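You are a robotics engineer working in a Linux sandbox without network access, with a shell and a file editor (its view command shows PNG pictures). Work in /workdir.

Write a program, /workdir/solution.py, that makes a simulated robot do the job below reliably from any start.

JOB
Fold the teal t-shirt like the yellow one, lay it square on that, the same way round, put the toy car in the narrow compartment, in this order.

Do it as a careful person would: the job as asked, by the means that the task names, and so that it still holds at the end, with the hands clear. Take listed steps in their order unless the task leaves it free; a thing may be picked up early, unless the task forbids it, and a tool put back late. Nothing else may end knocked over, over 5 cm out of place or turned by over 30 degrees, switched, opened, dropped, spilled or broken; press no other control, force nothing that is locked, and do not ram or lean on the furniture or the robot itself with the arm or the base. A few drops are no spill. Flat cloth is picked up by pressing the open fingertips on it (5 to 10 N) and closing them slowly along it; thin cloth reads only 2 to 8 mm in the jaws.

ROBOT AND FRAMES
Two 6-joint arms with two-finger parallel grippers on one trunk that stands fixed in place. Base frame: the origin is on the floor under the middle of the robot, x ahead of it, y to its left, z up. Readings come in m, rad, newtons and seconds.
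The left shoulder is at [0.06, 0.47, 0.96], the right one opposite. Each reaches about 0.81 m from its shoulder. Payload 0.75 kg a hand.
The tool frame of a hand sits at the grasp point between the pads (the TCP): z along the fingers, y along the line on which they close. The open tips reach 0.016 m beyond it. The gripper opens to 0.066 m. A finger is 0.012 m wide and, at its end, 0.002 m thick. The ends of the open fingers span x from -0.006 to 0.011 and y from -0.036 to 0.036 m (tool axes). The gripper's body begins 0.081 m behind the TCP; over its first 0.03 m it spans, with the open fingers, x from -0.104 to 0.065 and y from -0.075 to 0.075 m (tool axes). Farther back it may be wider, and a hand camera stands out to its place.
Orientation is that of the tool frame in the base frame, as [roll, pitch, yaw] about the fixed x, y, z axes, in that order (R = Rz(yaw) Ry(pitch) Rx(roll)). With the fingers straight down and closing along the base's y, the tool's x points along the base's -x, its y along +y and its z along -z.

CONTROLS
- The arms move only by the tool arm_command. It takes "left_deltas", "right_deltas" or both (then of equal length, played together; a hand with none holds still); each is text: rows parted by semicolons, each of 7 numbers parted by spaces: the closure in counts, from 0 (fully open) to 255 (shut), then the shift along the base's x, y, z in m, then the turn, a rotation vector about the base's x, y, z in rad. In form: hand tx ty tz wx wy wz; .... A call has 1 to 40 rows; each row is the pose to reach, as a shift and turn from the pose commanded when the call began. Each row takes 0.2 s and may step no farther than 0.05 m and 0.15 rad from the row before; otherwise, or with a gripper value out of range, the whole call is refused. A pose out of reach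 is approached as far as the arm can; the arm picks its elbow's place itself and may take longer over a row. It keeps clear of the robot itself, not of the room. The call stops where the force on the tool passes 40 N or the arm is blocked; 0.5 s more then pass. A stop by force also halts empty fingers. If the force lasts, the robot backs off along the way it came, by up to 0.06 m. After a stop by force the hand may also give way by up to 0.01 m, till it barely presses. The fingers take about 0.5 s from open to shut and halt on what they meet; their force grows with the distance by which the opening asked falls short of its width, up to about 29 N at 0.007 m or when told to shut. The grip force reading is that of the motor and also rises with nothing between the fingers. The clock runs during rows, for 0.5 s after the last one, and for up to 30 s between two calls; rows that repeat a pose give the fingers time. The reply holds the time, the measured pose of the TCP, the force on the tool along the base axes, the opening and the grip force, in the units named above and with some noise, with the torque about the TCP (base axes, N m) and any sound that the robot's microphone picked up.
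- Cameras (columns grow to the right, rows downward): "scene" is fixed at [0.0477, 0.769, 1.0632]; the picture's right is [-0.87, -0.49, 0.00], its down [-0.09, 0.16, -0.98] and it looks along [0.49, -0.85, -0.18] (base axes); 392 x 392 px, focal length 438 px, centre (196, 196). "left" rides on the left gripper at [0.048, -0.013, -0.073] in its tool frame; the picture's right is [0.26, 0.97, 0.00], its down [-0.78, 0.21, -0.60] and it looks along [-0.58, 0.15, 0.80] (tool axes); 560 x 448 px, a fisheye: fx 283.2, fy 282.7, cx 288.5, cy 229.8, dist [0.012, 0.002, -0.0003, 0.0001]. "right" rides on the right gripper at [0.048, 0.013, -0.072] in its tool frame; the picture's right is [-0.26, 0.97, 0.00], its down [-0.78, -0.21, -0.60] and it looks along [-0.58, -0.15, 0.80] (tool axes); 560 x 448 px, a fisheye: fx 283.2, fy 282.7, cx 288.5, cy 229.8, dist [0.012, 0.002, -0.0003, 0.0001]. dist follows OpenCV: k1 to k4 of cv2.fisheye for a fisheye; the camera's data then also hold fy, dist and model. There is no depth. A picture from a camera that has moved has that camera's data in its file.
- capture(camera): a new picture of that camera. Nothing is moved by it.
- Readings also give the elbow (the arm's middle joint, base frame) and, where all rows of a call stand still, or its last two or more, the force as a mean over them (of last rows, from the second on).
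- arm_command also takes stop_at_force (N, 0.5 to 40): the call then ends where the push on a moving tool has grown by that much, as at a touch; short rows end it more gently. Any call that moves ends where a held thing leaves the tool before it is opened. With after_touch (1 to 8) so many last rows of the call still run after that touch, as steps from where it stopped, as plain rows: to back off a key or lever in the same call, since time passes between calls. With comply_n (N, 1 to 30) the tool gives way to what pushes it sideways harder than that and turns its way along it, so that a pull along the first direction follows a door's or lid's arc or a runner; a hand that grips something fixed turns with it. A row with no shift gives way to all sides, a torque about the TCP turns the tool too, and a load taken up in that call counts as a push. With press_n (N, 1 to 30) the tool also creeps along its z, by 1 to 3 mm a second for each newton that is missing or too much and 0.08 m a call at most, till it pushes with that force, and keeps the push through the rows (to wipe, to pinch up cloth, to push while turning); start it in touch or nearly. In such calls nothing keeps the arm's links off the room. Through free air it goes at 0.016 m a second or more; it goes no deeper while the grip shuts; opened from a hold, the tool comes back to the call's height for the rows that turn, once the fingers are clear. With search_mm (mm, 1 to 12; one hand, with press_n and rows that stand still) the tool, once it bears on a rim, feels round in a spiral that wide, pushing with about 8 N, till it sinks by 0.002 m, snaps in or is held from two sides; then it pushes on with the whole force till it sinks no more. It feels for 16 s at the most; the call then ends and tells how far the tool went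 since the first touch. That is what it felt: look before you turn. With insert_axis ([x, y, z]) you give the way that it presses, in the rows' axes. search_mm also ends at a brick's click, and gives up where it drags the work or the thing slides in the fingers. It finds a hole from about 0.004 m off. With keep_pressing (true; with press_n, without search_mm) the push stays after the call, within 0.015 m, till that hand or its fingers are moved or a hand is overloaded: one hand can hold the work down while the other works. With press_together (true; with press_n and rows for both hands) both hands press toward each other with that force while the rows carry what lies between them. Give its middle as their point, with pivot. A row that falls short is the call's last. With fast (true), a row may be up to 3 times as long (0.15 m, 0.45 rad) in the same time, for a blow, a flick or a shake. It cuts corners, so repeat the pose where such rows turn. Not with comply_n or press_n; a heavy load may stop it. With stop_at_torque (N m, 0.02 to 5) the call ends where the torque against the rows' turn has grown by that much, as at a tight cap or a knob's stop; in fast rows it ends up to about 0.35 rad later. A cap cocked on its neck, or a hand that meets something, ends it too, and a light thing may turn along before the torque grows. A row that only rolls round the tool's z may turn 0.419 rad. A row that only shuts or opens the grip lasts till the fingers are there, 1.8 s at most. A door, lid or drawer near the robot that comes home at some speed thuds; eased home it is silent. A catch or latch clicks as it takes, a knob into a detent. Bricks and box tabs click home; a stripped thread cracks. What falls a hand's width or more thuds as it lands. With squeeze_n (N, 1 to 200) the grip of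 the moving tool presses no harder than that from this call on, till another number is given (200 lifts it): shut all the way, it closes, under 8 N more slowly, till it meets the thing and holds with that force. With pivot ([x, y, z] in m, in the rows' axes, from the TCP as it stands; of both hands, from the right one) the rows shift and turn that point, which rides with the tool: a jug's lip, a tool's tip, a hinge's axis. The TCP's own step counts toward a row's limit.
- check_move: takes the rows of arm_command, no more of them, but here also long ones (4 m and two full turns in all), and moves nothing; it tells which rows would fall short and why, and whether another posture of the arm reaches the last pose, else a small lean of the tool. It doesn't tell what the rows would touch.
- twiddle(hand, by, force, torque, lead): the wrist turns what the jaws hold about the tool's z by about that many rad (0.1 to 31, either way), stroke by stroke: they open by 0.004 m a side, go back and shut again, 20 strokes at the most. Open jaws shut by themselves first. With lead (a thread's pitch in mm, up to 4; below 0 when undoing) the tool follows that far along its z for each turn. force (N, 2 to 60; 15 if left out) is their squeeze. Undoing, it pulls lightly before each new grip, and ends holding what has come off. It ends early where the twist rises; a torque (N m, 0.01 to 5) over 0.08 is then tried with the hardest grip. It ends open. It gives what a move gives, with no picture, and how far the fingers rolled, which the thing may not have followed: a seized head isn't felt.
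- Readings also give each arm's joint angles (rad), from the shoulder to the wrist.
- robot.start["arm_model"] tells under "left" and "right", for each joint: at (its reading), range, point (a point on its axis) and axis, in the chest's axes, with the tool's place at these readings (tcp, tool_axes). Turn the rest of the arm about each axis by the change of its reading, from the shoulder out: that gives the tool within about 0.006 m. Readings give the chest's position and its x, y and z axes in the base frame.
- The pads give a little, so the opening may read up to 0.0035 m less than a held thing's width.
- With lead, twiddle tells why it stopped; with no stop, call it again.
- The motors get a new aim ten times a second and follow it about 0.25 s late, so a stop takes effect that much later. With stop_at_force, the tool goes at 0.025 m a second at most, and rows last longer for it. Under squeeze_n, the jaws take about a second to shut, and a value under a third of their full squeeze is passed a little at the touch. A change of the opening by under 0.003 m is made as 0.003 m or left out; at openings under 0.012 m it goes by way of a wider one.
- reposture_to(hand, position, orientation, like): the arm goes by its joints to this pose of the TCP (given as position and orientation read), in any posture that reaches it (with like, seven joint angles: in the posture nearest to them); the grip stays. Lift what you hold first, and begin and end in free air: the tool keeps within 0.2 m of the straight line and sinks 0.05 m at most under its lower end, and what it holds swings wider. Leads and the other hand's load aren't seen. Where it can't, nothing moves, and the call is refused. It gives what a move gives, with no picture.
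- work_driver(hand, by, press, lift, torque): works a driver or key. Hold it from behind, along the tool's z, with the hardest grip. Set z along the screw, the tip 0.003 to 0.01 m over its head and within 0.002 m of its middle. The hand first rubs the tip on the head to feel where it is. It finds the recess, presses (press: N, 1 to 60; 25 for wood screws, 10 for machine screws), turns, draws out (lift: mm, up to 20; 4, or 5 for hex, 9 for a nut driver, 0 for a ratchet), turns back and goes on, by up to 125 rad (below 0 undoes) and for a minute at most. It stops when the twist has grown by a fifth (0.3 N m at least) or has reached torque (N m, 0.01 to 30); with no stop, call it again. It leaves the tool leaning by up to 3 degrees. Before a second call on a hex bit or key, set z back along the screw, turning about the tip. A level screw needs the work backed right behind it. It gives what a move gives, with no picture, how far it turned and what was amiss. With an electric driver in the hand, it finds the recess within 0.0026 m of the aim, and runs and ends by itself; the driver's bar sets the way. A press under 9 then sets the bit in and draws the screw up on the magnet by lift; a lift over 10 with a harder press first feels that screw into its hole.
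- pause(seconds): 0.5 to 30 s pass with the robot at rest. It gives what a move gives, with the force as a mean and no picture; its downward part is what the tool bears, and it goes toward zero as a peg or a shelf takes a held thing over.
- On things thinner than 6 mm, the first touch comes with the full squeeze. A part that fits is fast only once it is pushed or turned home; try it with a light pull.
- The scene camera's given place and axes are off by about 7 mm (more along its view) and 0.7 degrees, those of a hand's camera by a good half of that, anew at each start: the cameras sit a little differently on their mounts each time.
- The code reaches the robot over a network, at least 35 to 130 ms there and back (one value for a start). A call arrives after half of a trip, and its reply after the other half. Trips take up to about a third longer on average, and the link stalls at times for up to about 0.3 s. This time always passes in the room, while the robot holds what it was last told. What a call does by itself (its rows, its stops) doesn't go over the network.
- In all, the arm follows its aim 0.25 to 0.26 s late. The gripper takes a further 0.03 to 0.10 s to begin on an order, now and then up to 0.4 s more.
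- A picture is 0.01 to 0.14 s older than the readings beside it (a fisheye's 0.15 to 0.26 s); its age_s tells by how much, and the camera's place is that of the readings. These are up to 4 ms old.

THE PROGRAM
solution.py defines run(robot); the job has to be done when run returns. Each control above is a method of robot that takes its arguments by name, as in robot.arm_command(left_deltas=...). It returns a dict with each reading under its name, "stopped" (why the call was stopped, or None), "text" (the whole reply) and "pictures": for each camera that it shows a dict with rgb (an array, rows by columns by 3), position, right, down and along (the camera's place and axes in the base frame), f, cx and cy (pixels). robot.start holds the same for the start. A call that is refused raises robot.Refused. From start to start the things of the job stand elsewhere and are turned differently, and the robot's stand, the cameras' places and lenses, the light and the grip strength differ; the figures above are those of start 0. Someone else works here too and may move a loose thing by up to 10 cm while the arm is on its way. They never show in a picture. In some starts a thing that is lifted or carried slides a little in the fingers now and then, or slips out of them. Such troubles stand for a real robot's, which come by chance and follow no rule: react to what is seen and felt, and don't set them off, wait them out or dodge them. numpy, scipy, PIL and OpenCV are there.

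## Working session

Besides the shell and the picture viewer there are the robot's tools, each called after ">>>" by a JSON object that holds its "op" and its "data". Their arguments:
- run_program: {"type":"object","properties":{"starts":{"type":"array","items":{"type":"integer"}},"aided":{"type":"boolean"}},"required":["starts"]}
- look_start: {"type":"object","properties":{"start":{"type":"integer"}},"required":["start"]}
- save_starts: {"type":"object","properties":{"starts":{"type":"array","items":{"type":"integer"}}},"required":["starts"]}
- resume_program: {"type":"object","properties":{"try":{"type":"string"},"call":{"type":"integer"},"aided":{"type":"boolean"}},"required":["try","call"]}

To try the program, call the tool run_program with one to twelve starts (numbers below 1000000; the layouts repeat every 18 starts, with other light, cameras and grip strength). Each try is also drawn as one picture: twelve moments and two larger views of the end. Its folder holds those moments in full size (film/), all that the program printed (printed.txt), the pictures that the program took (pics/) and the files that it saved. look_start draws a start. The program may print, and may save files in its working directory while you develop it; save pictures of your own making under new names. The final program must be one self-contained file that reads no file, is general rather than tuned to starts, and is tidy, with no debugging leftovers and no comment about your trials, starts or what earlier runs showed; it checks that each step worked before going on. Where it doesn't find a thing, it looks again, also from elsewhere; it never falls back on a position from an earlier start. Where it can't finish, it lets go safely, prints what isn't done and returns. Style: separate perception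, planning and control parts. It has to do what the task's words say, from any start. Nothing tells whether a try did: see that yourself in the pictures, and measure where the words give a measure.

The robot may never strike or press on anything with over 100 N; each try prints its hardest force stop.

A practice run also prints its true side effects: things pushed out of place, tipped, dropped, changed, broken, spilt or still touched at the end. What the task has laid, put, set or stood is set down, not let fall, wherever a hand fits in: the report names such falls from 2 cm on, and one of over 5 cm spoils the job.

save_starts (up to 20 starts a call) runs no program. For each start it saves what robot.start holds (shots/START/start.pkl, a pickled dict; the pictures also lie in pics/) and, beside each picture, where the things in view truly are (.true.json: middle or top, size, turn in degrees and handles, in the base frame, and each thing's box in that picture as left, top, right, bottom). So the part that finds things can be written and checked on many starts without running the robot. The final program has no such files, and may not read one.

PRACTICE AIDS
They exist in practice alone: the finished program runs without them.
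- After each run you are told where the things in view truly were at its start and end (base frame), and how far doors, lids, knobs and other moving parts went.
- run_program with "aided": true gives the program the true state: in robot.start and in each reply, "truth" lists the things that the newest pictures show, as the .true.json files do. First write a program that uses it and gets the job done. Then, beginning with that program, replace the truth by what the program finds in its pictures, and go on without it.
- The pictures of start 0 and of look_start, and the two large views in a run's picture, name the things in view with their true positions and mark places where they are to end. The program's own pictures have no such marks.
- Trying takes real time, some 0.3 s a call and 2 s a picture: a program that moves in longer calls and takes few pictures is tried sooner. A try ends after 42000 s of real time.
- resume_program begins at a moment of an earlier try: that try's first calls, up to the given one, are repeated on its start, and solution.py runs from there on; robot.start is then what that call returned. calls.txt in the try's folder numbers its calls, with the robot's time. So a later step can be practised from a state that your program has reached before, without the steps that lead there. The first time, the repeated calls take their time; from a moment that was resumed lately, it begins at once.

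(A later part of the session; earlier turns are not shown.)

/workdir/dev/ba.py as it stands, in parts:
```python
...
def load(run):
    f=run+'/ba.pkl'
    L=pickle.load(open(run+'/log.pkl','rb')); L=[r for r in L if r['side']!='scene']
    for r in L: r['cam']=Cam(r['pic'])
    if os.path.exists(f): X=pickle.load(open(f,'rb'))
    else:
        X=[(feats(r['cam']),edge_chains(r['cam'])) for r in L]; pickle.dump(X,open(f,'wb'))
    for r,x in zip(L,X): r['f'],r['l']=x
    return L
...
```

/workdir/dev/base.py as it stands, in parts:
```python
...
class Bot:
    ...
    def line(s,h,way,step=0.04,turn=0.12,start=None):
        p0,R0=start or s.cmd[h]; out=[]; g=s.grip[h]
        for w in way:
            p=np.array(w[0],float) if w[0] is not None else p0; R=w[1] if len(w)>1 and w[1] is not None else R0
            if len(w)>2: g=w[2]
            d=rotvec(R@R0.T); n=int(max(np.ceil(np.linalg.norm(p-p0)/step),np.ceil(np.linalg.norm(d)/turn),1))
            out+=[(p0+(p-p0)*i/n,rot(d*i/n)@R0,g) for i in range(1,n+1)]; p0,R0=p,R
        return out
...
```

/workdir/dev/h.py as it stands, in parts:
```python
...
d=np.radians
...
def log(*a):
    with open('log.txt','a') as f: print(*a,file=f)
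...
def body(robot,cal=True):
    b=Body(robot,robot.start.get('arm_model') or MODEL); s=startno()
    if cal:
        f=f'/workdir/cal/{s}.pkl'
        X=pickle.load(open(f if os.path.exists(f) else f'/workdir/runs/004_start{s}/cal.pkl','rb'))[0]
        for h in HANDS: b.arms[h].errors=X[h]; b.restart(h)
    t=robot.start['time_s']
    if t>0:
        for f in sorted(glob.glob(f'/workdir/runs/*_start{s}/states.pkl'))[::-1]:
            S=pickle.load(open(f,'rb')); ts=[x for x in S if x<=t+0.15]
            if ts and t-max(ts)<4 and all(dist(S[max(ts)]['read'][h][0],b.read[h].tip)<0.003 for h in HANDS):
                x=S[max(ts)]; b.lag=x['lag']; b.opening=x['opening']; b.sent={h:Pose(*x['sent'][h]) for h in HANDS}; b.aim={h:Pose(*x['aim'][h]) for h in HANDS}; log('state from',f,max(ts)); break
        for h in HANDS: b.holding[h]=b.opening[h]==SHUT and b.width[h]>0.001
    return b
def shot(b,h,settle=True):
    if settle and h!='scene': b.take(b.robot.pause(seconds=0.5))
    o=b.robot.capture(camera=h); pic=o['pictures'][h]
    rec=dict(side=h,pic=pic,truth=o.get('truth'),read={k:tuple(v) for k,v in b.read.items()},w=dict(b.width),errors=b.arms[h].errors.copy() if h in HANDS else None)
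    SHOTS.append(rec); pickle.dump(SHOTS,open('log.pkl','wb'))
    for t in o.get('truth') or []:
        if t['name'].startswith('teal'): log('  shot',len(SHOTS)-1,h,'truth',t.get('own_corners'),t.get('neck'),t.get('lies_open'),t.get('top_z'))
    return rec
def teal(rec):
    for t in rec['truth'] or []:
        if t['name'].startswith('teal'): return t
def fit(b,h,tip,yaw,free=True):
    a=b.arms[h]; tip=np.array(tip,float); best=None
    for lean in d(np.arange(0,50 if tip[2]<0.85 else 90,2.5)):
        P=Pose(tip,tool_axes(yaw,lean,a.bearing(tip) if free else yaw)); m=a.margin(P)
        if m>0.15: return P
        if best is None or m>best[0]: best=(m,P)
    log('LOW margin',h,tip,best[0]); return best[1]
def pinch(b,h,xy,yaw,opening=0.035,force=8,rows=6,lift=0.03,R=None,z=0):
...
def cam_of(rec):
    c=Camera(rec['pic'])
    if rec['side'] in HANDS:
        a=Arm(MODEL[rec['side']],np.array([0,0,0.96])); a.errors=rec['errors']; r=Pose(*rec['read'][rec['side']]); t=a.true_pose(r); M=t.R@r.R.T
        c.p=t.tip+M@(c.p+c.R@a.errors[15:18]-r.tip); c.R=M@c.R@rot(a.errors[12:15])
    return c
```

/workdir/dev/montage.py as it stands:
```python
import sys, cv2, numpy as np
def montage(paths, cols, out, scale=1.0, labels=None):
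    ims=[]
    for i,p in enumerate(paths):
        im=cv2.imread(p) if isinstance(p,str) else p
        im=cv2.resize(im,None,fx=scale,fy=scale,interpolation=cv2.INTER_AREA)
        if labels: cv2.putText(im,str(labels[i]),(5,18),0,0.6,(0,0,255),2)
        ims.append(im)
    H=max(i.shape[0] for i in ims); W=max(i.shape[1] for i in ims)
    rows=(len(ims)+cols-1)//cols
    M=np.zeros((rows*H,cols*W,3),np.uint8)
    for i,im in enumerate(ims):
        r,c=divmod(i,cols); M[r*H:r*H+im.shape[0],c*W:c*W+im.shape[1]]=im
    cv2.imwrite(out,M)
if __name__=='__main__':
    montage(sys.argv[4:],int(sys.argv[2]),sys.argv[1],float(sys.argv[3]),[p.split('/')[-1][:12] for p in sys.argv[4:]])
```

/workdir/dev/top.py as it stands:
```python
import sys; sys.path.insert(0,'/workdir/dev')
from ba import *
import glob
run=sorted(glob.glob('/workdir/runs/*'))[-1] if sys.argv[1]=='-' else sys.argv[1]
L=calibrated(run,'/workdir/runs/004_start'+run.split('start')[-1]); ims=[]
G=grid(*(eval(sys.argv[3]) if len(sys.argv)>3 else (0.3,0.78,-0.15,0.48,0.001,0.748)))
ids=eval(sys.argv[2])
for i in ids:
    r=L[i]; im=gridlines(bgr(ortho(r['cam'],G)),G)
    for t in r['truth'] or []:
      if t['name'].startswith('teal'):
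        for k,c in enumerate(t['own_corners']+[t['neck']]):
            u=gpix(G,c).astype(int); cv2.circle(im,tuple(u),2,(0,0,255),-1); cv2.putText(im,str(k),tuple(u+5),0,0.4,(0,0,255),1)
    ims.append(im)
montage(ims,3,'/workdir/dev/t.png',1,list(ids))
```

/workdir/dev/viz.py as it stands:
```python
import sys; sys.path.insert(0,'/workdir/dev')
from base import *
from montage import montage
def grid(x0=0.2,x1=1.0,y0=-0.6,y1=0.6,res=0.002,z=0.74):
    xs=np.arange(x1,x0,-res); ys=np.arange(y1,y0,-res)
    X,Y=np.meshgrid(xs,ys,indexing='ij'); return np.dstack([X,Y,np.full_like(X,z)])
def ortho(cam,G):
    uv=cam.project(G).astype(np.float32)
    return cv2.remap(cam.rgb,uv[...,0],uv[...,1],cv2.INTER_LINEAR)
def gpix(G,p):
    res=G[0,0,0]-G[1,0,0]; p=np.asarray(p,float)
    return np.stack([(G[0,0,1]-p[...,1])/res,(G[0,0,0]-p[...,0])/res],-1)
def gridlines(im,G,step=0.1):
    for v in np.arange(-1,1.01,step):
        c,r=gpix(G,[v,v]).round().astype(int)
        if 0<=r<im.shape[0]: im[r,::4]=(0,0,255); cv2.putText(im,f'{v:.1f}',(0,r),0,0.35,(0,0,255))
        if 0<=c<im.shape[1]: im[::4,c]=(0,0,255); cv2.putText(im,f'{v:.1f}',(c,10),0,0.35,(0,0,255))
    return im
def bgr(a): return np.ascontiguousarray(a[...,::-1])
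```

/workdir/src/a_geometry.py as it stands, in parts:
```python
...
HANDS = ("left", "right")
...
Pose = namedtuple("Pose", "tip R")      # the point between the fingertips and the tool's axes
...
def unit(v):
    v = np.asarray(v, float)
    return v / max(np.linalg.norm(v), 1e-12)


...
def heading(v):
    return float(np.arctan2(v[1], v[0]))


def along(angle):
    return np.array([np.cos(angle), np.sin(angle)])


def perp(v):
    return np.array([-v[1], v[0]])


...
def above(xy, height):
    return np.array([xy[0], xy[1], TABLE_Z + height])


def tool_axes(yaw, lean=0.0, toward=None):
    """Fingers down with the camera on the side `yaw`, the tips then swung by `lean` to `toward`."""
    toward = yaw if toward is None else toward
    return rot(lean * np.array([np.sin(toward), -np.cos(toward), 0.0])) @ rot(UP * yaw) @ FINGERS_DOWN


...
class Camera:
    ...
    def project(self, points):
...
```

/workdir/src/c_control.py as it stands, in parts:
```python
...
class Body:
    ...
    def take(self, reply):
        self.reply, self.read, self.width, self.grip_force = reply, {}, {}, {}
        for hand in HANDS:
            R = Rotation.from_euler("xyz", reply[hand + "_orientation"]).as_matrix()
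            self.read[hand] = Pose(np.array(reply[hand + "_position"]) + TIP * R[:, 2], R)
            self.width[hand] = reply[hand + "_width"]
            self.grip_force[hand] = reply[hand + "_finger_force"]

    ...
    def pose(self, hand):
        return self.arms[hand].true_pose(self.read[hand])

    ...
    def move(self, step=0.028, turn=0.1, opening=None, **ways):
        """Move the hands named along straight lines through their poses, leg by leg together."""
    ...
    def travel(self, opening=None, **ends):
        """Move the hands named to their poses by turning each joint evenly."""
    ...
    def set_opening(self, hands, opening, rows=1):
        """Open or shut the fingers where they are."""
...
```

```bash
cd /workdir; cat > dev/layouts.py <<'E'
# start: (table dx, dy, box x,y,yaw, yellow x,y, car x,y,yaw)
LAY={0:(0,0,.721,-.301,-82,.754,-.296,.475,-.253,115),1:(0,0,.728,-.281,-63,.757,-.265,.458,-.415,60),2:(-.05,.05,.627,-.289,-92,.659,-.289,.421,-.144,-91),
3:(-.1,0,.611,-.28,-75,.643,-.271,.376,-.192,142),4:(0,0,.706,-.244,-77,.738,-.236,.389,-.154,9),5:(-.1,.1,.529,-.096,-106,.56,-.104,.296,-.196,-85),
6:(-.1,-.1,.558,-.356,-107,.59,-.364,.308,-.358,-95),7:(-.05,-.05,.656,-.389,-96,.689,-.392,.398,-.285,3),8:(0,0,.669,-.237,-106,.7,-.245,.412,-.225,-106),
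9:(-.05,-.05,.614,-.278,-66,.643,-.263,.353,-.347,-115),10:(0,.1,.635,-.203,-82,.668,-.198,.399,-.311,84),11:(0,0,.722,-.316,-116,.752,-.33,.444,-.375,-73),
12:(-.1,0,.63,-.196,-87,.663,-.193,.289,-.329,-179),13:(0,0,.708,-.233,-117,.738,-.247,.447,-.27,84),14:(-.1,0,.625,-.302,-99,.657,-.306,.348,-.358,-56),
15:(-.1,0,.613,-.245,-106,.645,-.253,.338,-.162,-149),16:(-.1,.1,.434,-.104,-90,.467,-.103,.401,-.311,64),17:(-.05,-.1,.609,-.352,-83,.641,-.347,.38,-.346,-87)}
if __name__=='__main__':
    from h import *
    ims=[]; k=300
    px=lambda p:(int((0.65-p[1])*k),int((1.0-p[0])*k))
    def rect(im,c,yaw,sx,sy,col):
        u=along(d(yaw)); P=[np.array(c)+u*a*sx/2+perp(u)*b*sy/2 for a,b in ((1,1),(1,-1),(-1,-1),(-1,1))]; cv2.polylines(im,[np.array([px(p) for p in P])],True,col,2)
    for s,(dx,dy,bx,by,byaw,yx,yy,cx,cy,cyaw) in LAY.items():
        im=np.full((260,370,3),255,np.uint8)
        cv2.rectangle(im,px((0.335+dx,0.47+dy)),px((0.98+dx,-0.8)),(200,220,230),-1)
        rect(im,(0.865+dx,0.29+dy),2,.226,.322,(200,100,255)); rect(im,(bx,by),byaw,.216,.312,(200,100,255)); rect(im,(yx,yy),byaw,.18,.2,(0,200,200)); rect(im,(cx,cy),cyaw,.074,.041,(0,0,255))
        for p in ((.563,-.495),(.485,-.52)): cv2.circle(im,px((p[0]+dx,p[1]+dy)),6,(90,90,90),-1)
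        for y in (0.47,-0.47):
            for r in (0.595,0.70): cv2.circle(im,px((0.06,y)),int(r*k),(255,0,0) if y>0 else (0,150,0),1)
        cv2.line(im,px((0.2,0)),px((1,0)),(0,0,0),1)
        ims.append(im)
    montage(ims,5,'/workdir/dev/t.png',1,list(LAY))
E
cd dev; python3 layouts.py
```

```text
(no output)
```

View /workdir/dev/t.png

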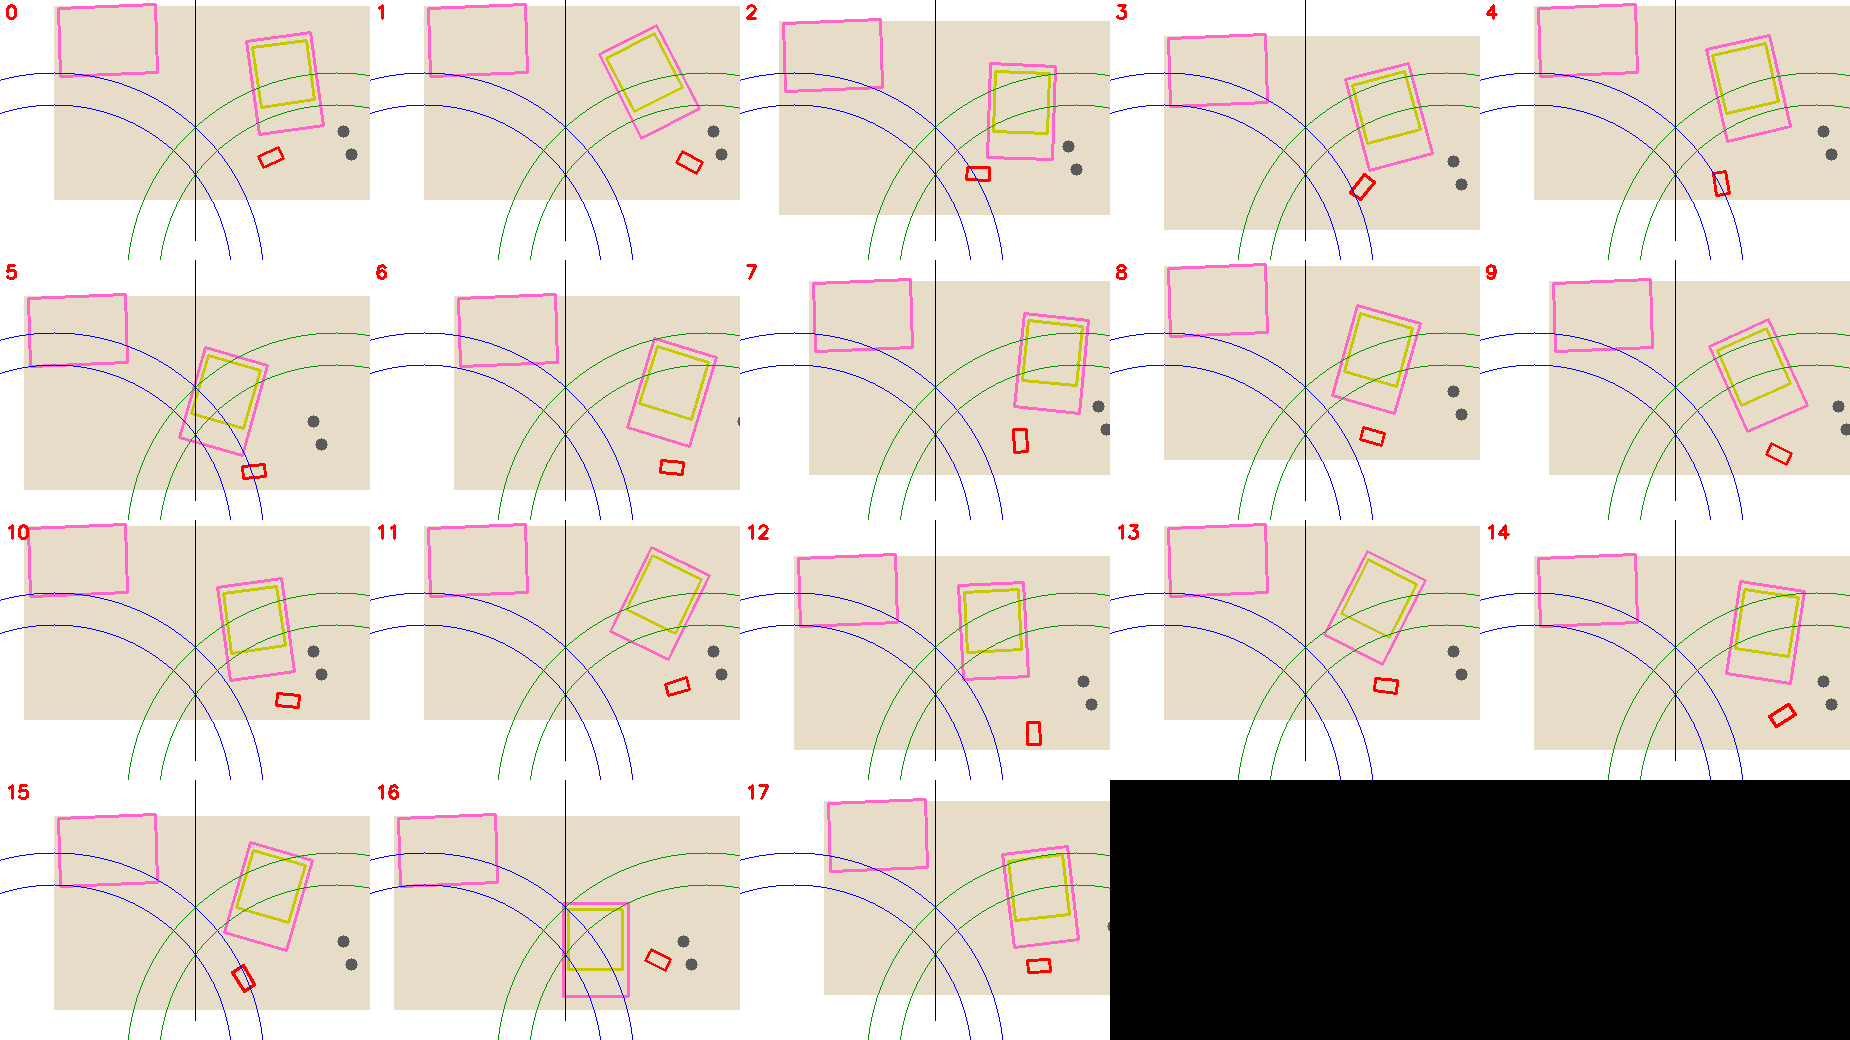

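```bash
cd /workdir; python3 dev/top.py runs/010_start0 0,2 0.36,0.78,-0.1,0.48,0.0007,0.748
```

```text
(no output)
```

View /workdir/dev/t.png

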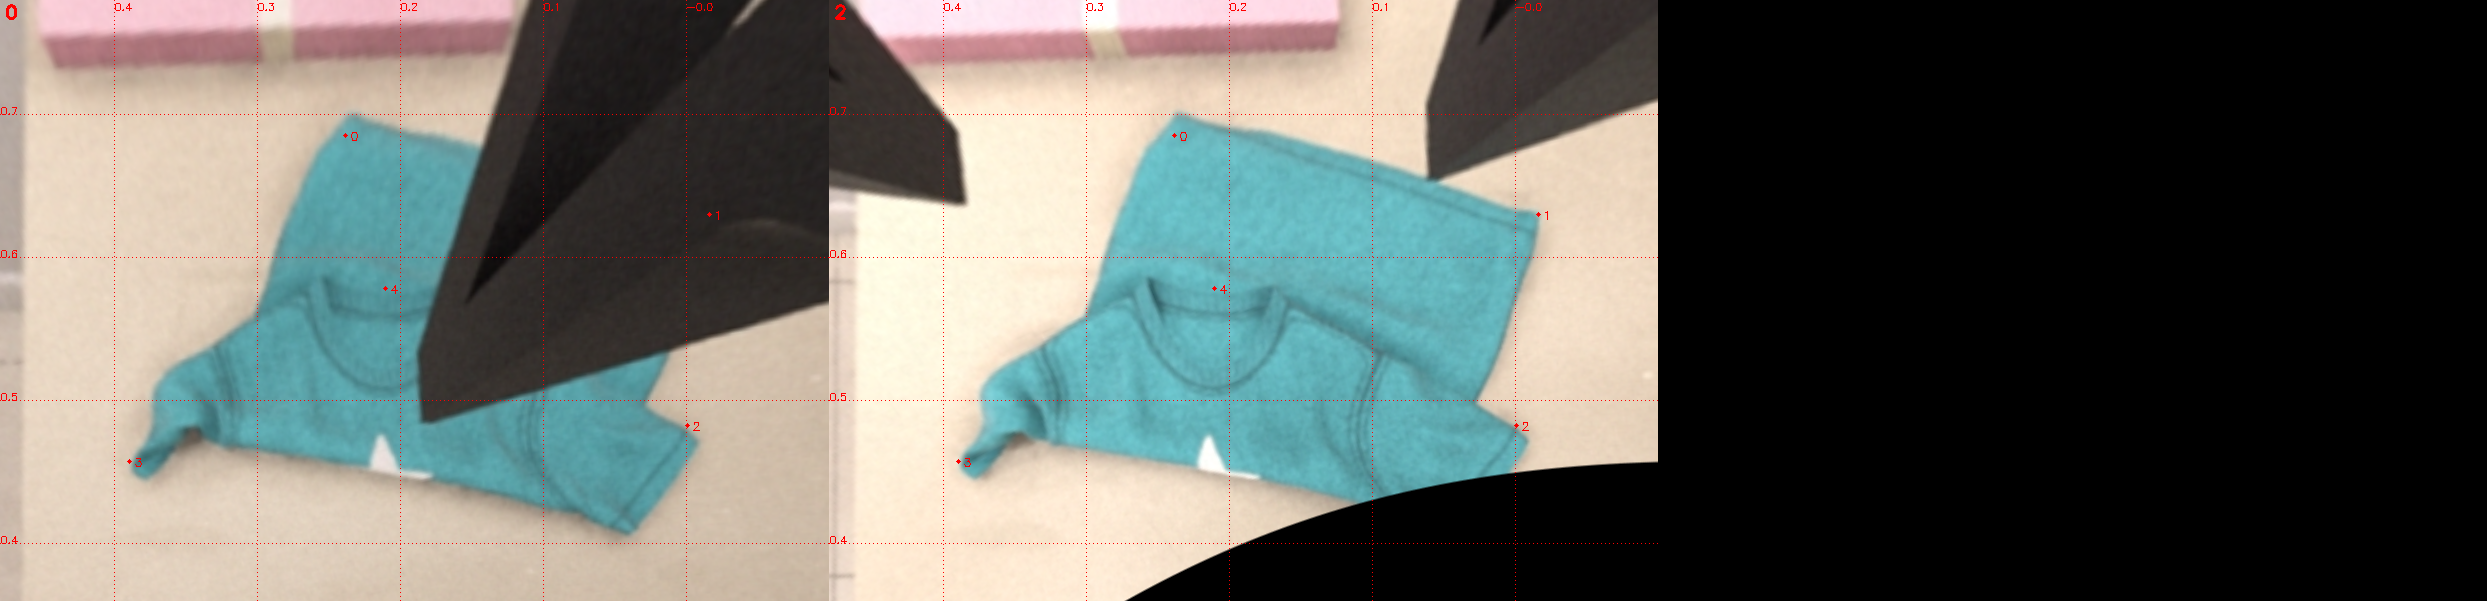

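```bash
cd /workdir; cat > dev/tv.py <<'E'
"""top views: python3 dev/tv.py RUN ids [x0,x1,y0,y1,res,z] [cols]"""
from h import *
from viz import grid,gpix,gridlines,bgr
def runpath(a):
    if a=='-': return sorted(glob.glob('/workdir/runs/*'))[-1]
    return sorted(glob.glob(f'/workdir/runs/{a}*'))[-1]
def topview(r,G):
    c=cam_of(r); uv=c.project(G).astype(np.float32); im=gridlines(bgr(cv2.remap(c.rgb,uv[...,0]-0.5,uv[...,1]-0.5,cv2.INTER_LINEAR)),G)
    t=teal(r)
    if t and 'own_corners' in t:
        for k,p in enumerate(t['own_corners']+[t['neck']]):
            u=gpix(G,p).astype(int); cv2.circle(im,tuple(u),2,(0,0,255),-1); cv2.putText(im,str(k),tuple(u+5),0,0.4,(0,0,255),1)
    return im
if __name__=='__main__':
    G=grid(*(eval(sys.argv[3]) if len(sys.argv)>3 and sys.argv[3]!='-' else (0.26,0.78,-0.15,0.5,0.0012,0.748))); ims=[]; lab=[]
    for run in sys.argv[1].split(','):
        L=pickle.load(open(runpath(run)+'/log.pkl','rb'))
        for i in (range(len(L)) if sys.argv[2]=='all' else sys.argv[2].split(',')):
            raw=str(i).startswith('r'); i=int(str(i).lstrip('r')); r=L[i]
            im=bgr(r['pic']['rgb']) if raw or r['side']=='scene' else topview(r,G)
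            if im.shape[0]>G.shape[0]: k=G.shape[0]/im.shape[0]; im=cv2.resize(im,None,fx=k,fy=k,interpolation=cv2.INTER_AREA)
            ims.append(im); lab.append(f'{run}:{i}')
    montage(ims,min(len(ims),int(sys.argv[4]) if len(sys.argv)>4 else 3),'/workdir/dev/t.png',1,lab)
E
cat > solution.py <<'E'
import sys; sys.path.insert(0,'/workdir/dev')
from h import *
def run(robot):
    b=body(robot)
    b.travel(left=Pose(np.array([0.42,0.3,1.03]),tool_axes(0)),right=Pose(np.array([0.3,-0.3,1.0]),tool_axes(0)))
    t=teal(shot(b,'left')); c=np.array(t['own_corners'][3]); m=np.array(t['centre'])
    u=unit((m-c)[:2]); p=c[:2]+u*0.015
    pinch(b,'left',p,heading(u))
    F=np.array([0.63,0.35]); E=np.array([0.39,0.02]); yaw=heading(F-E)
    b.move(left=[fit(b,'left',above((0.52,0.36),0.25),heading(u)),fit(b,'left',above(F,0.47),yaw)])
    shot(b,'scene')
    b.move(left=[fit(b,'left',above(F+(E-F)*s,h),yaw) for s,h in ((0,0.40),(0.45,0.22),(0.85,0.05),(1,0.015))])
    b.set_opening(['left'],0.03)
    b.move(left=fit(b,'left',above(E,0.1),yaw))
    b.travel(opening=0.066,left=Pose(np.array([0.45,0.2,1.1]),tool_axes(d(-30),d(-8))))
    shot(b,'left'); shot(b,'scene')
E
```

```text
(no output)
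```

>>> {"op": "run_program", "data": {"starts": [0], "aided": true}}

```text
start 0: the program crashed; ended at 25 s after 13 calls; force stops 0; side effects: none; picture: runs/015_start0/film.png
truly, at the start (base frame, m): teal t-shirt middle [0.573, 0.34, 0.762], its own corners (two of the hem, then the upper outer ends) [[0.488, 0.322, 0.742], [0.578, 0.256, 0.741], [0.635, 0.278, 0.741], [0.464, 0.392, 0.741]], the middle of its top edge [0.634, 0.346, 0.742], 26% lying open; toy car middle [0.475, -0.253, 0.759], turned 115.0 degrees
truly, at the end (base frame, m): teal t-shirt middle [0.531, 0.196, 0.753], its own corners (two of the hem, then the upper outer ends) [[0.484, 0.2, 0.741], [0.648, 0.259, 0.741], [0.599, 0.287, 0.741], [0.387, 0.007, 0.742]], the middle of its top edge [0.487, 0.158, 0.743], 46% lying open; toy car middle [0.475, -0.253, 0.759], turned 115.0 degrees; narrow compartment top [0.601, -0.318, 0.77], turned -82.0 degrees; small glue bottle middle [0.485, -0.52, 0.793], turned -90.0 degrees; round paste brush middle [0.396, -0.554, 0.757], turned 0.0 degrees; spare roller sleeve middle [0.563, -0.495, 0.77], turned 90.0 degrees; small glue bottle middle [0.485, -0.592, 0.793], turned -70.0 degrees; pink gift box middle [0.721, -0.301, 0.774], turned -82.0 degrees; spare roller sleeve middle [0.563, -0.558, 0.77], turned 90.0 degrees
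Traceback (most recent call last):
  File "solution.py", line 15, in run
    b.travel(opening=0.066,left=Pose(np.array([0.45,0.2,1.1]),tool_axes(d(-30),d(-8))))
    ~~~~~~~~^^^^^^^^^^^^^^^^^^^^^^^^^^^^^^^^^^^^^^^^^^^^^^^^^^^^^^^^^^^^^^^^^^^^^^^^^^^
  File "/workdir/src/c_control.py", line 125, in travel
    raise Failure(f"the {h} arm does not reach {np.round(end.tip, 2)}")
h.Failure: the left arm does not reach [0.45 0.2  1.1 ]
```

```bash
cd /workdir; cat $(ls -d runs/* | tail -1)/log.txt | cut -c1-190; python3 dev/tv.py - all - 4
```

```text
  t=1.8 (2s) left tip=[0.4216 0.299  1.0333] e=[ 1.6 -1.1  3.3] eR=[-0.3 -0.3  0.3] w=0.0659 gf=0.0 F=[-0.6, -0.7, -6.9]  
  t=1.8 (2s) right tip=[ 0.3007 -0.2996  1.0057] e=[0.7 0.4 5.7] eR=[ 0.6 -0.2  0.1] w=0.0659 gf=0.1 F=[8.4, 6.7, 4.0]  
  shot 0 left truth [[0.488, 0.322, 0.742], [0.578, 0.256, 0.741], [0.635, 0.278, 0.741], [0.464, 0.392, 0.741]] [0.634, 0.346, 0.742] 0.26 0.8
  t=5.1 (5s) left tip=[0.4766 0.3851 0.8162] e=[-1.1 -0.5  6.2] eR=[-1.4 -0.2  0.2] w=0.035 gf=0.0 F=[3.9, -0.7, 5.2]  
  t=6.2 (6s) left tip=[0.4775 0.3855 0.7691] e=[-0.1 -0.1  7.1] eR=[-1.2 -0.4  0.1] w=0.035 gf=0.0 F=[3.5, -0.9, 4.2]  
  t=7.6 (8s) left tip=[0.477  0.3855 0.7412] e=[-0.7 -0.1  5.8] eR=[-1.3 -0.2 -0. ] w=0.035 gf=0.1 F=[-0.5, -0.7, 5.0]  
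  t=9.7 (21s) left tip=[0.4771 0.3859 0.74  ] e=[-0.5  0.3  4.9] eR=[-1.1 -0.4  0.4] w=0.0029 gf=28.6 F=[0.7, -1.2, 4.5]  
  t=10.9 (29s) left tip=[0.4753 0.3868 0.7725] e=[-2.3  1.2  2.5] eR=[-0.9  0.2  0.3] w=0.0029 gf=29.0 F=[-2.5, 1.8, -7.4]  
PINCH left [0.4775 0.3855] 0.0029 29.0
  t=16.6 (63s) left tip=[0.631  0.3506 1.2137] e=[1.  0.6 3.7] eR=[ 0.2 -0.6  0.3] w=0.0027 gf=29.5 F=[-13.3, 4.0, -10.6]  
  shot 1 scene truth [[0.581, 0.369, 0.933], [0.691, 0.329, 0.785], [0.658, 0.359, 0.81], [0.621, 0.333, 1.212]] [0.585, 0.373, 1.02] 0.15 1.224
  t=22.4 (96s) left tip=[0.3895 0.0199 0.7589] e=[-0.5 -0.1  3.9] eR=[ 0.6 -1.   0.4] w=0.0027 gf=29.0 F=[-8.7, 14.5, 3.0]  
  t=23.3 (102s) left tip=[0.389  0.0196 0.7589] e=[-1.  -0.4  3.9] eR=[ 0.7 -1.   0.4] w=0.0296 gf=0.0 F=[-11.7, 15.7, 2.0]  
  t=24.8 (104s) left tip=[0.3889 0.0199 0.8424] e=[-1.1 -0.1  2.4] eR=[ 1.  -0.7  0.6] w=0.0296 gf=0.0 F=[-1.4, 3.7, -7.0]  
```

View /workdir/dev/t.png

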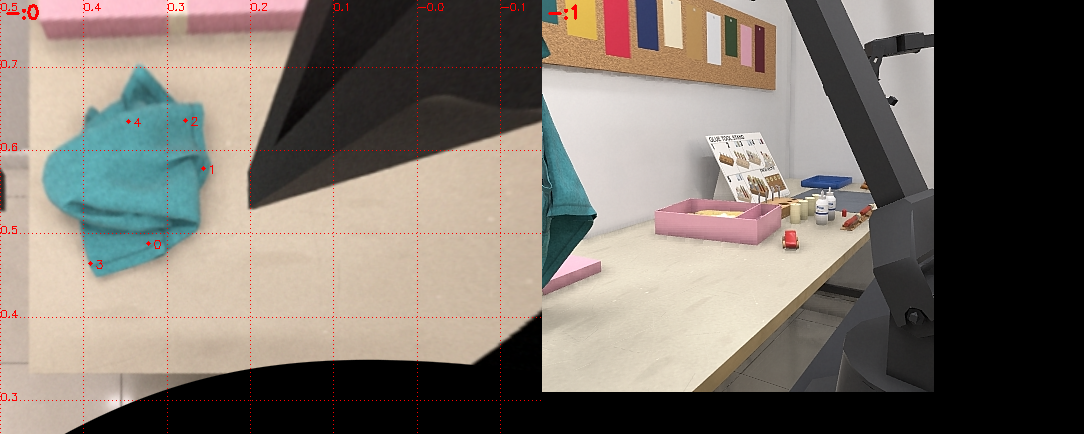

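```bash
cd /workdir; sed -i 's/Fingers down with the camera on the side `yaw`/Fingers down with the camera facing `yaw`/' src/a_geometry.py
cat >> dev/h.py <<'E'
def sync(b):
    for h,s in zip(HANDS,(1,-1)):
        P=Pose(np.array([0.36,0.3*s,1.08]),tool_axes(0))
        b.take(b.robot.reposture_to(hand=h,position=tcp(P).tolist(),orientation=Rotation.from_matrix(P.R).as_euler('xyz').tolist()))
        b.sent[h]=P; b.aim[h]=b.pose(h)
def look(b,*pts,h='left',yaw=0):
    for p in pts:
        b.travel(opening=0.066,**{h:fit(b,h,p,d(yaw))}); r=shot(b,h)
    return r
PARK=Pose(np.array([0.3,-0.25,1.0]),tool_axes(d(30)))
E
cat > solution.py <<'E'
import sys; sys.path.insert(0,'/workdir/dev')
from h import *
def run(robot):
    b=body(robot)
    look(b,(0.40,0.15,1.08),(0.55,0.25,1.05))
E
```

```text
(no output)
```

>>> {"op": "resume_program", "data": {"try": "015_start0", "call": 13, "aided": true}}

```text
start 0: the program ran to its end; ended at 31 s after 6 calls; force stops 0; side effects: none; picture: runs/016_start0/film.png
truly, at the start (base frame, m): teal t-shirt middle [0.573, 0.34, 0.762], its own corners (two of the hem, then the upper outer ends) [[0.488, 0.322, 0.742], [0.578, 0.256, 0.741], [0.635, 0.278, 0.741], [0.464, 0.392, 0.741]], the middle of its top edge [0.634, 0.346, 0.742], 26% lying open; toy car middle [0.475, -0.253, 0.759], turned 115.0 degrees
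truly, at the end (base frame, m): teal t-shirt middle [0.531, 0.196, 0.753], its own corners (two of the hem, then the upper outer ends) [[0.484, 0.2, 0.741], [0.648, 0.259, 0.741], [0.599, 0.287, 0.741], [0.387, 0.007, 0.742]], the middle of its top edge [0.487, 0.158, 0.743], 46% lying open; toy car middle [0.475, -0.253, 0.759], turned 115.0 degrees; narrow compartment top [0.601, -0.318, 0.77], turned -82.0 degrees; small glue bottle middle [0.485, -0.52, 0.793], turned -90.0 degrees; round paste brush middle [0.396, -0.554, 0.757], turned 0.0 degrees; spare roller sleeve middle [0.563, -0.495, 0.77], turned 90.0 degrees; small glue bottle middle [0.485, -0.592, 0.793], turned -70.0 degrees; pink lid middle [0.865, 0.29, 0.765], turned 2.0 degrees; spare roller sleeve middle [0.563, -0.558, 0.77], turned 90.0 degrees
```

```bash
cd /workdir; cat $(ls -d runs/* | tail -1)/log.txt | cut -c1-190; python3 dev/tv.py - all - 4
```

```text
state from /workdir/runs/015_start0/states.pkl 24.8
  t=26.9 (107s) left tip=[0.4013 0.1498 1.0825] e=[ 1.3 -0.3  2.4] eR=[-0.4 -0.5  0.3] w=0.0657 gf=0.0 F=[-2.0, 0.6, -7.9]  
  shot 0 left truth [[0.484, 0.2, 0.741], [0.648, 0.259, 0.741], [0.599, 0.287, 0.741], [0.387, 0.007, 0.742]] [0.487, 0.158, 0.743] 0.46 0.787
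  t=29.6 (111s) left tip=[0.5519 0.2494 1.0549] e=[ 1.9 -0.7  4.8] eR=[-0.7 -0.5  0.3] w=0.0657 gf=0.1 F=[-23.2, 8.8, -11.2]  
  shot 1 left truth [[0.484, 0.2, 0.741], [0.648, 0.259, 0.741], [0.599, 0.287, 0.741], [0.387, 0.007, 0.742]] [0.487, 0.158, 0.743] 0.46 0.787
```

View /workdir/dev/t.png

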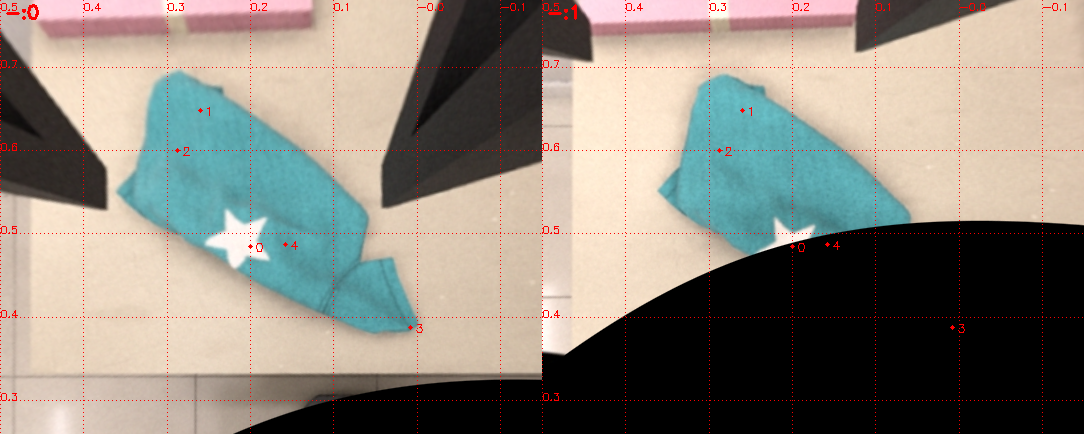

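```bash
cd /workdir; cat > solution.py <<'E'
import sys; sys.path.insert(0,'/workdir/dev')
from h import *
def run(robot):
    b=body(robot); sync(b)
    b.travel(right=PARK)
    # open the collar flap toward the robot, and drag everything a little nearer
    n=np.array([0.558,0.212]); u=unit([-0.985,0.17])
    pinch(b,'left',n,d(-10),z=0.003)
    R=tool_axes(d(-10))
    b.move(left=[Pose(above(n+u*s,h),R) for s,h in ((0.04,0.085),(0.12,0.11),(0.2,0.08),(0.26,0.03),(0.29,0.02))])
    b.set_opening(['left'],0.03); b.move(left=Pose(above(n+u*0.29,0.1),R))
    look(b,(0.36,0.18,1.08))
E
```

```text
(no output)
```

>>> {"op": "resume_program", "data": {"try": "010_start0", "call": 68, "aided": true}}

```text
start 0: the program ran to its end; ended at 117 s after 14 calls; force stops 0; side effects: gift tee on the floor; picture: runs/017_start0/film.png
truly, at the start (base frame, m): teal t-shirt middle [0.573, 0.34, 0.762], its own corners (two of the hem, then the upper outer ends) [[0.488, 0.322, 0.742], [0.578, 0.256, 0.741], [0.635, 0.278, 0.741], [0.464, 0.392, 0.741]], the middle of its top edge [0.634, 0.346, 0.742], 26% lying open; toy car middle [0.475, -0.253, 0.759], turned 115.0 degrees
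truly, at the end (base frame, m): teal t-shirt middle [0.321, 0.231, 0.01], its own corners (two of the hem, then the upper outer ends) [[0.172, 0.319, 0.007], [0.295, 0.21, 0.042], [0.345, 0.027, 0.001], [0.267, 0.405, 0.001]], the middle of its top edge [0.273, 0.23, 0.002], 41% lying open; toy car middle [0.475, -0.253, 0.759], turned 115.0 degrees; narrow compartment top [0.601, -0.318, 0.77], turned -82.0 degrees; small glue bottle middle [0.485, -0.52, 0.793], turned -90.0 degrees; round paste brush middle [0.396, -0.554, 0.757], turned 0.0 degrees; spare roller sleeve middle [0.563, -0.495, 0.77], turned 90.0 degrees
```

```bash
cd /workdir; cat $(ls -d runs/* | tail -1)/log.txt | cut -c1-190; tail -1 $(ls -d runs/* | tail -1)/calls.txt; python3 dev/tv.py - all 0.22,0.78,-0.15,0.5,0.001,0.748 4
```

```text
  t=99.0 (7s) right tip=[ 0.3008 -0.2502  0.9968] e=[ 0.8 -0.2 -3.2] eR=[-0.6  0.5 -0.1] w=0.0659 gf=0.2 F=[9.3, 7.8, 3.1]  
  t=101.3 (11s) left tip=[0.5557 0.2133 0.8099] e=[-2.3  1.2 -3.2] eR=[0.1 0.2 0.3] w=0.035 gf=0.1 F=[-20.3, 9.5, 1.8]  
  t=102.5 (13s) left tip=[0.5566 0.2127 0.7612] e=[-1.4  0.7 -3.8] eR=[-0.1  0.4  0. ] w=0.035 gf=0.0 F=[1.5, -2.4, 3.7]  
  t=103.8 (23s) left tip=[0.5615 0.2105 0.7391] e=[ 2.1 -0.9  4.2] eR=[-0.5 -0.3 -0.1] w=0.035 gf=0.1 F=[-18.6, 8.5, 10.6]  
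  t=106.0 (58s) left tip=[0.5641 0.21   0.7395] e=[ 4.7 -1.3  4.8] eR=[-0.6 -0.9  0.1] w=0.0065 gf=5.2 F=[-18.7, 9.1, 9.6]  
  t=107.6 (85s) left tip=[0.556  0.2141 0.7661] e=[-2.   2.1 -6.9] eR=[0.  0.6 0.2] w=0.0038 gf=28.8 F=[22.8, -11.9, -6.0]  
PINCH left [0.558 0.212] 0.0038 28.8
  t=111.2 (132s) left tip=[0.272  0.2619 0.7568] e=[-0.2  0.5 -3.2] eR=[0.1 0.4 0.2] w=0.0038 gf=29.2 F=[8.5, -6.8, -6.2]  
  t=112.1 (143s) left tip=[0.2707 0.2612 0.7567] e=[-1.5 -0.1 -3.3] eR=[0.1 0.4 0.2] w=0.0298 gf=0.0 F=[6.9, -5.0, -8.7]  
  t=113.3 (151s) left tip=[0.2711 0.2609 0.8361] e=[-1.1 -0.4 -3.9] eR=[0.1 0.1 0.5] w=0.0298 gf=0.0 F=[-0.7, 1.9, -7.6]  
  t=115.6 (153s) left tip=[0.36   0.1804 1.0786] e=[-0.1  0.3 -1.4] eR=[-0.2  0.1  0.2] w=0.0657 gf=0.1 F=[-11.8, 10.8, -10.4]  
  shot 0 left truth [[0.172, 0.319, 0.007], [0.295, 0.21, 0.042], [0.345, 0.027, 0.001], [0.267, 0.405, 0.001]] [0.273, 0.23, 0.002] 0.41 0.049
82 116.8 s capture
```

View /workdir/dev/t.png

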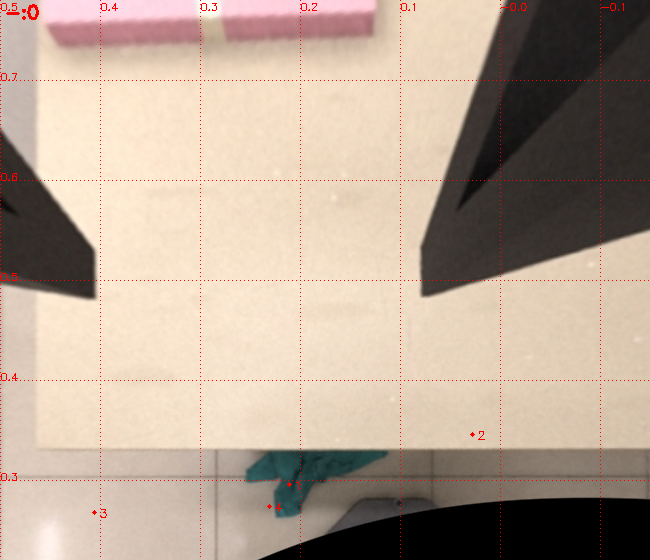

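```bash
cd /workdir; python3 dev/montage.py dev/t.png 6 0.7 runs/017_start0/film/*.png
```

```text
(no output)
```

View /workdir/dev/t.png

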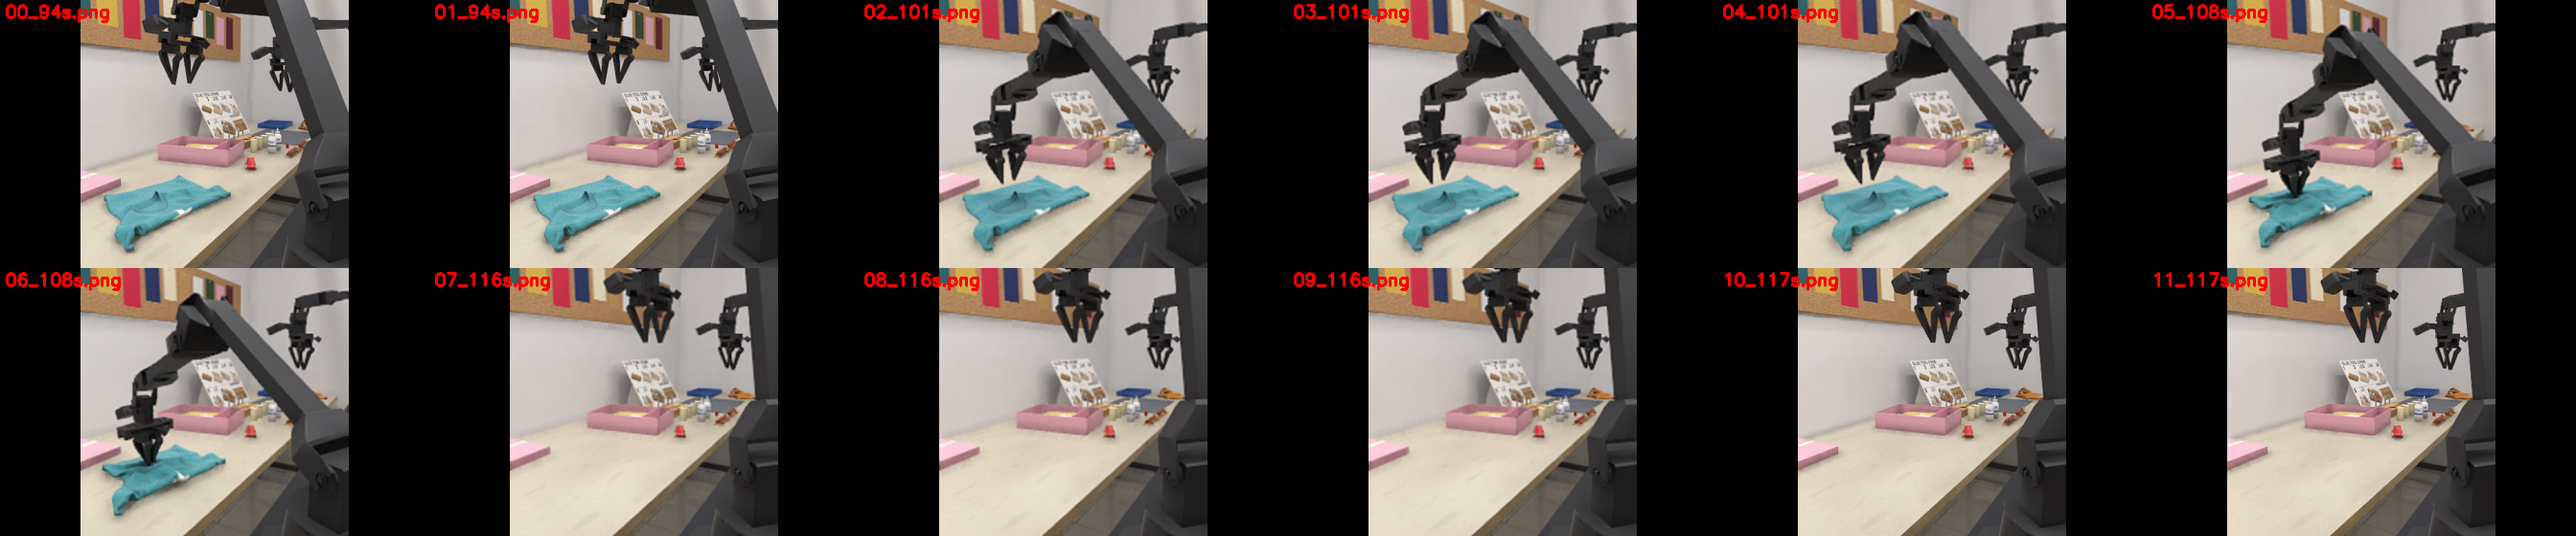

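```bash
cd /workdir; cat > solution.py <<'E'
import sys; sys.path.insert(0,'/workdir/dev')
from h import *
def run(robot):
    b=body(robot); sync(b)
    b.travel(right=Pose(np.array([0.45,-0.1,0.9]),tool_axes(d(45),d(20))))
    # drag by the far left hem corner? no: fold the left side edge at the hem
    c=np.array([0.70,0.235]); inw=unit([-0.27,-0.96]); up=perp(inw)*-1
    p=c+inw*0.015+up*0.02; log(p)
    yaw=heading(up)+np.pi
    pinch(b,'left',p,yaw,opening=0.03,lift=0.02)
    R=b.aim['left'].R
    b.move(step=0.015,left=[fit(b,'left',above(p+inw*s,h),yaw) for s,h in ((0.02,0.04),(0.05,0.04),(0.075,0.02))])
    shot(b,'scene'); shot(b,'right')
    b.set_opening(['left'],0.02); b.move(left=fit(b,'left',above(p+inw*0.075,0.08),yaw))
    shot(b,'scene')
    look(b,(0.48,0.18,1.0))
E
```

```text
(no output)
```

>>> {"op": "resume_program", "data": {"try": "010_start0", "call": 68, "aided": true}}

```text
start 0: the program ran to its end; ended at 117 s after 18 calls; force stops 0; side effects: none; picture: runs/018_start0/film.png
truly, at the start (base frame, m): teal t-shirt middle [0.573, 0.34, 0.762], its own corners (two of the hem, then the upper outer ends) [[0.488, 0.322, 0.742], [0.578, 0.256, 0.741], [0.635, 0.278, 0.741], [0.464, 0.392, 0.741]], the middle of its top edge [0.634, 0.346, 0.742], 26% lying open; toy car middle [0.475, -0.253, 0.759], turned 115.0 degrees
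truly, at the end (base frame, m): teal t-shirt middle [0.546, 0.174, 0.747], its own corners (two of the hem, then the upper outer ends) [[0.659, 0.159, 0.755], [0.637, -0.014, 0.749], [0.488, 0.0, 0.75], [0.536, 0.404, 0.741]], the middle of its top edge [0.588, 0.199, 0.749], 57% lying open; toy car middle [0.475, -0.253, 0.759], turned 115.0 degrees; narrow compartment top [0.601, -0.318, 0.77], turned -82.0 degrees; pink gift box middle [0.721, -0.301, 0.774], turned -82.0 degrees; folded yellow t-shirt middle [0.754, -0.296, 0.774], turned -82.0 degrees; folded white t-shirt middle [0.754, -0.293, 0.754], turned -82.0 degrees; spare roller sleeve middle [0.563, -0.495, 0.77], turned 90.0 degrees; small glue bottle middle [0.485, -0.52, 0.793], turned -90.0 degrees
```

```bash
cd /workdir; cat $(ls -d runs/* | tail -1)/log.txt | cut -c1-190; tail -1 $(ls -d runs/* | tail -1)/calls.txt; python3 dev/tv.py - 0,r1,2,3 0.36,0.78,-0.05,0.42,0.001,0.748 4
```

```text
  t=99.6 (8s) right tip=[ 0.4485 -0.1011  0.8984] e=[-1.4 -1.1 -1.6] eR=[-0.1  0.5 -0.2] w=0.0659 gf=0.2 F=[-9.1, -8.9, 0.0]  
[0.6767 0.226 ]
  t=102.8 (12s) left tip=[0.6764 0.2289 0.8048] e=[-0.3  2.8 -5.3] eR=[ 0.4  0.4 -0.1] w=0.0298 gf=0.1 F=[-11.6, 4.4, 4.1]  
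  t=104.0 (15s) left tip=[0.6738 0.229  0.7541] e=[-2.9  3.  -7.9] eR=[ 0.4  0.9 -0. ] w=0.0298 gf=0.2 F=[-11.1, 3.5, 3.7]  
  t=105.5 (26s) left tip=[0.6866 0.2212 0.7435] e=[ 7.  -1.7 14.9] eR=[-0.7 -1.8  0.1] w=0.0298 gf=0.0 F=[-17.1, 7.0, 14.8]  
  t=107.7 (40s) left tip=[0.6883 0.2203 0.7433] e=[ 8.7 -2.7 14.9] eR=[-0.5 -2.1 -0. ] w=0.0042 gf=29.2 F=[-10.4, 4.7, 13.1]  
  t=108.8 (49s) left tip=[0.6747 0.2273 0.7518] e=[-2.   1.4 -8.2] eR=[0.1 0.7 0.4] w=0.0042 gf=29.0 F=[21.4, -9.1, -7.9]  
PINCH left [0.6767 0.226 ] 0.0042 29.0
  t=110.8 (66s) left tip=[0.6543 0.1554 0.7549] e=[-2.   1.7 -5.1] eR=[0.2 0.6 0.4] w=0.0042 gf=28.9 F=[25.3, -11.9, -5.9]  
  shot 0 scene truth [[0.661, 0.153, 0.751], [0.637, -0.014, 0.749], [0.488, 0.0, 0.75], [0.536, 0.403, 0.741]] [0.588, 0.197, 0.749] 0.55 0.771
  shot 1 right truth [[0.66, 0.153, 0.751], [0.637, -0.014, 0.749], [0.488, 0.0, 0.75], [0.536, 0.403, 0.741]] [0.588, 0.197, 0.749] 0.55 0.771
  t=112.9 (82s) left tip=[0.6541 0.1539 0.7552] e=[-2.3  0.1 -4.8] eR=[0.2 0.4 0.3] w=0.0201 gf=0.0 F=[9.6, -5.1, -5.5]  
  t=114.0 (89s) left tip=[0.655  0.1534 0.8152] e=[-1.4 -0.3 -4.8] eR=[0.  0.5 0.3] w=0.0201 gf=0.1 F=[-17.7, 9.3, -2.8]  
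  shot 2 scene truth [[0.659, 0.159, 0.755], [0.637, -0.014, 0.749], [0.488, 0.0, 0.75], [0.536, 0.404, 0.741]] [0.588, 0.199, 0.749] 0.57 0.774
  t=116.0 (92s) left tip=[0.4805 0.1791 0.9946] e=[ 0.5 -1.  -5.5] eR=[ 0.3  0.1 -0.1] w=0.0655 gf=0.0 F=[21.1, -13.7, 5.7]  
  shot 3 left truth [[0.659, 0.159, 0.755], [0.637, -0.014, 0.749], [0.488, 0.0, 0.75], [0.536, 0.404, 0.741]] [0.588, 0.199, 0.749] 0.57 0.774
86 117.1 s capture
```

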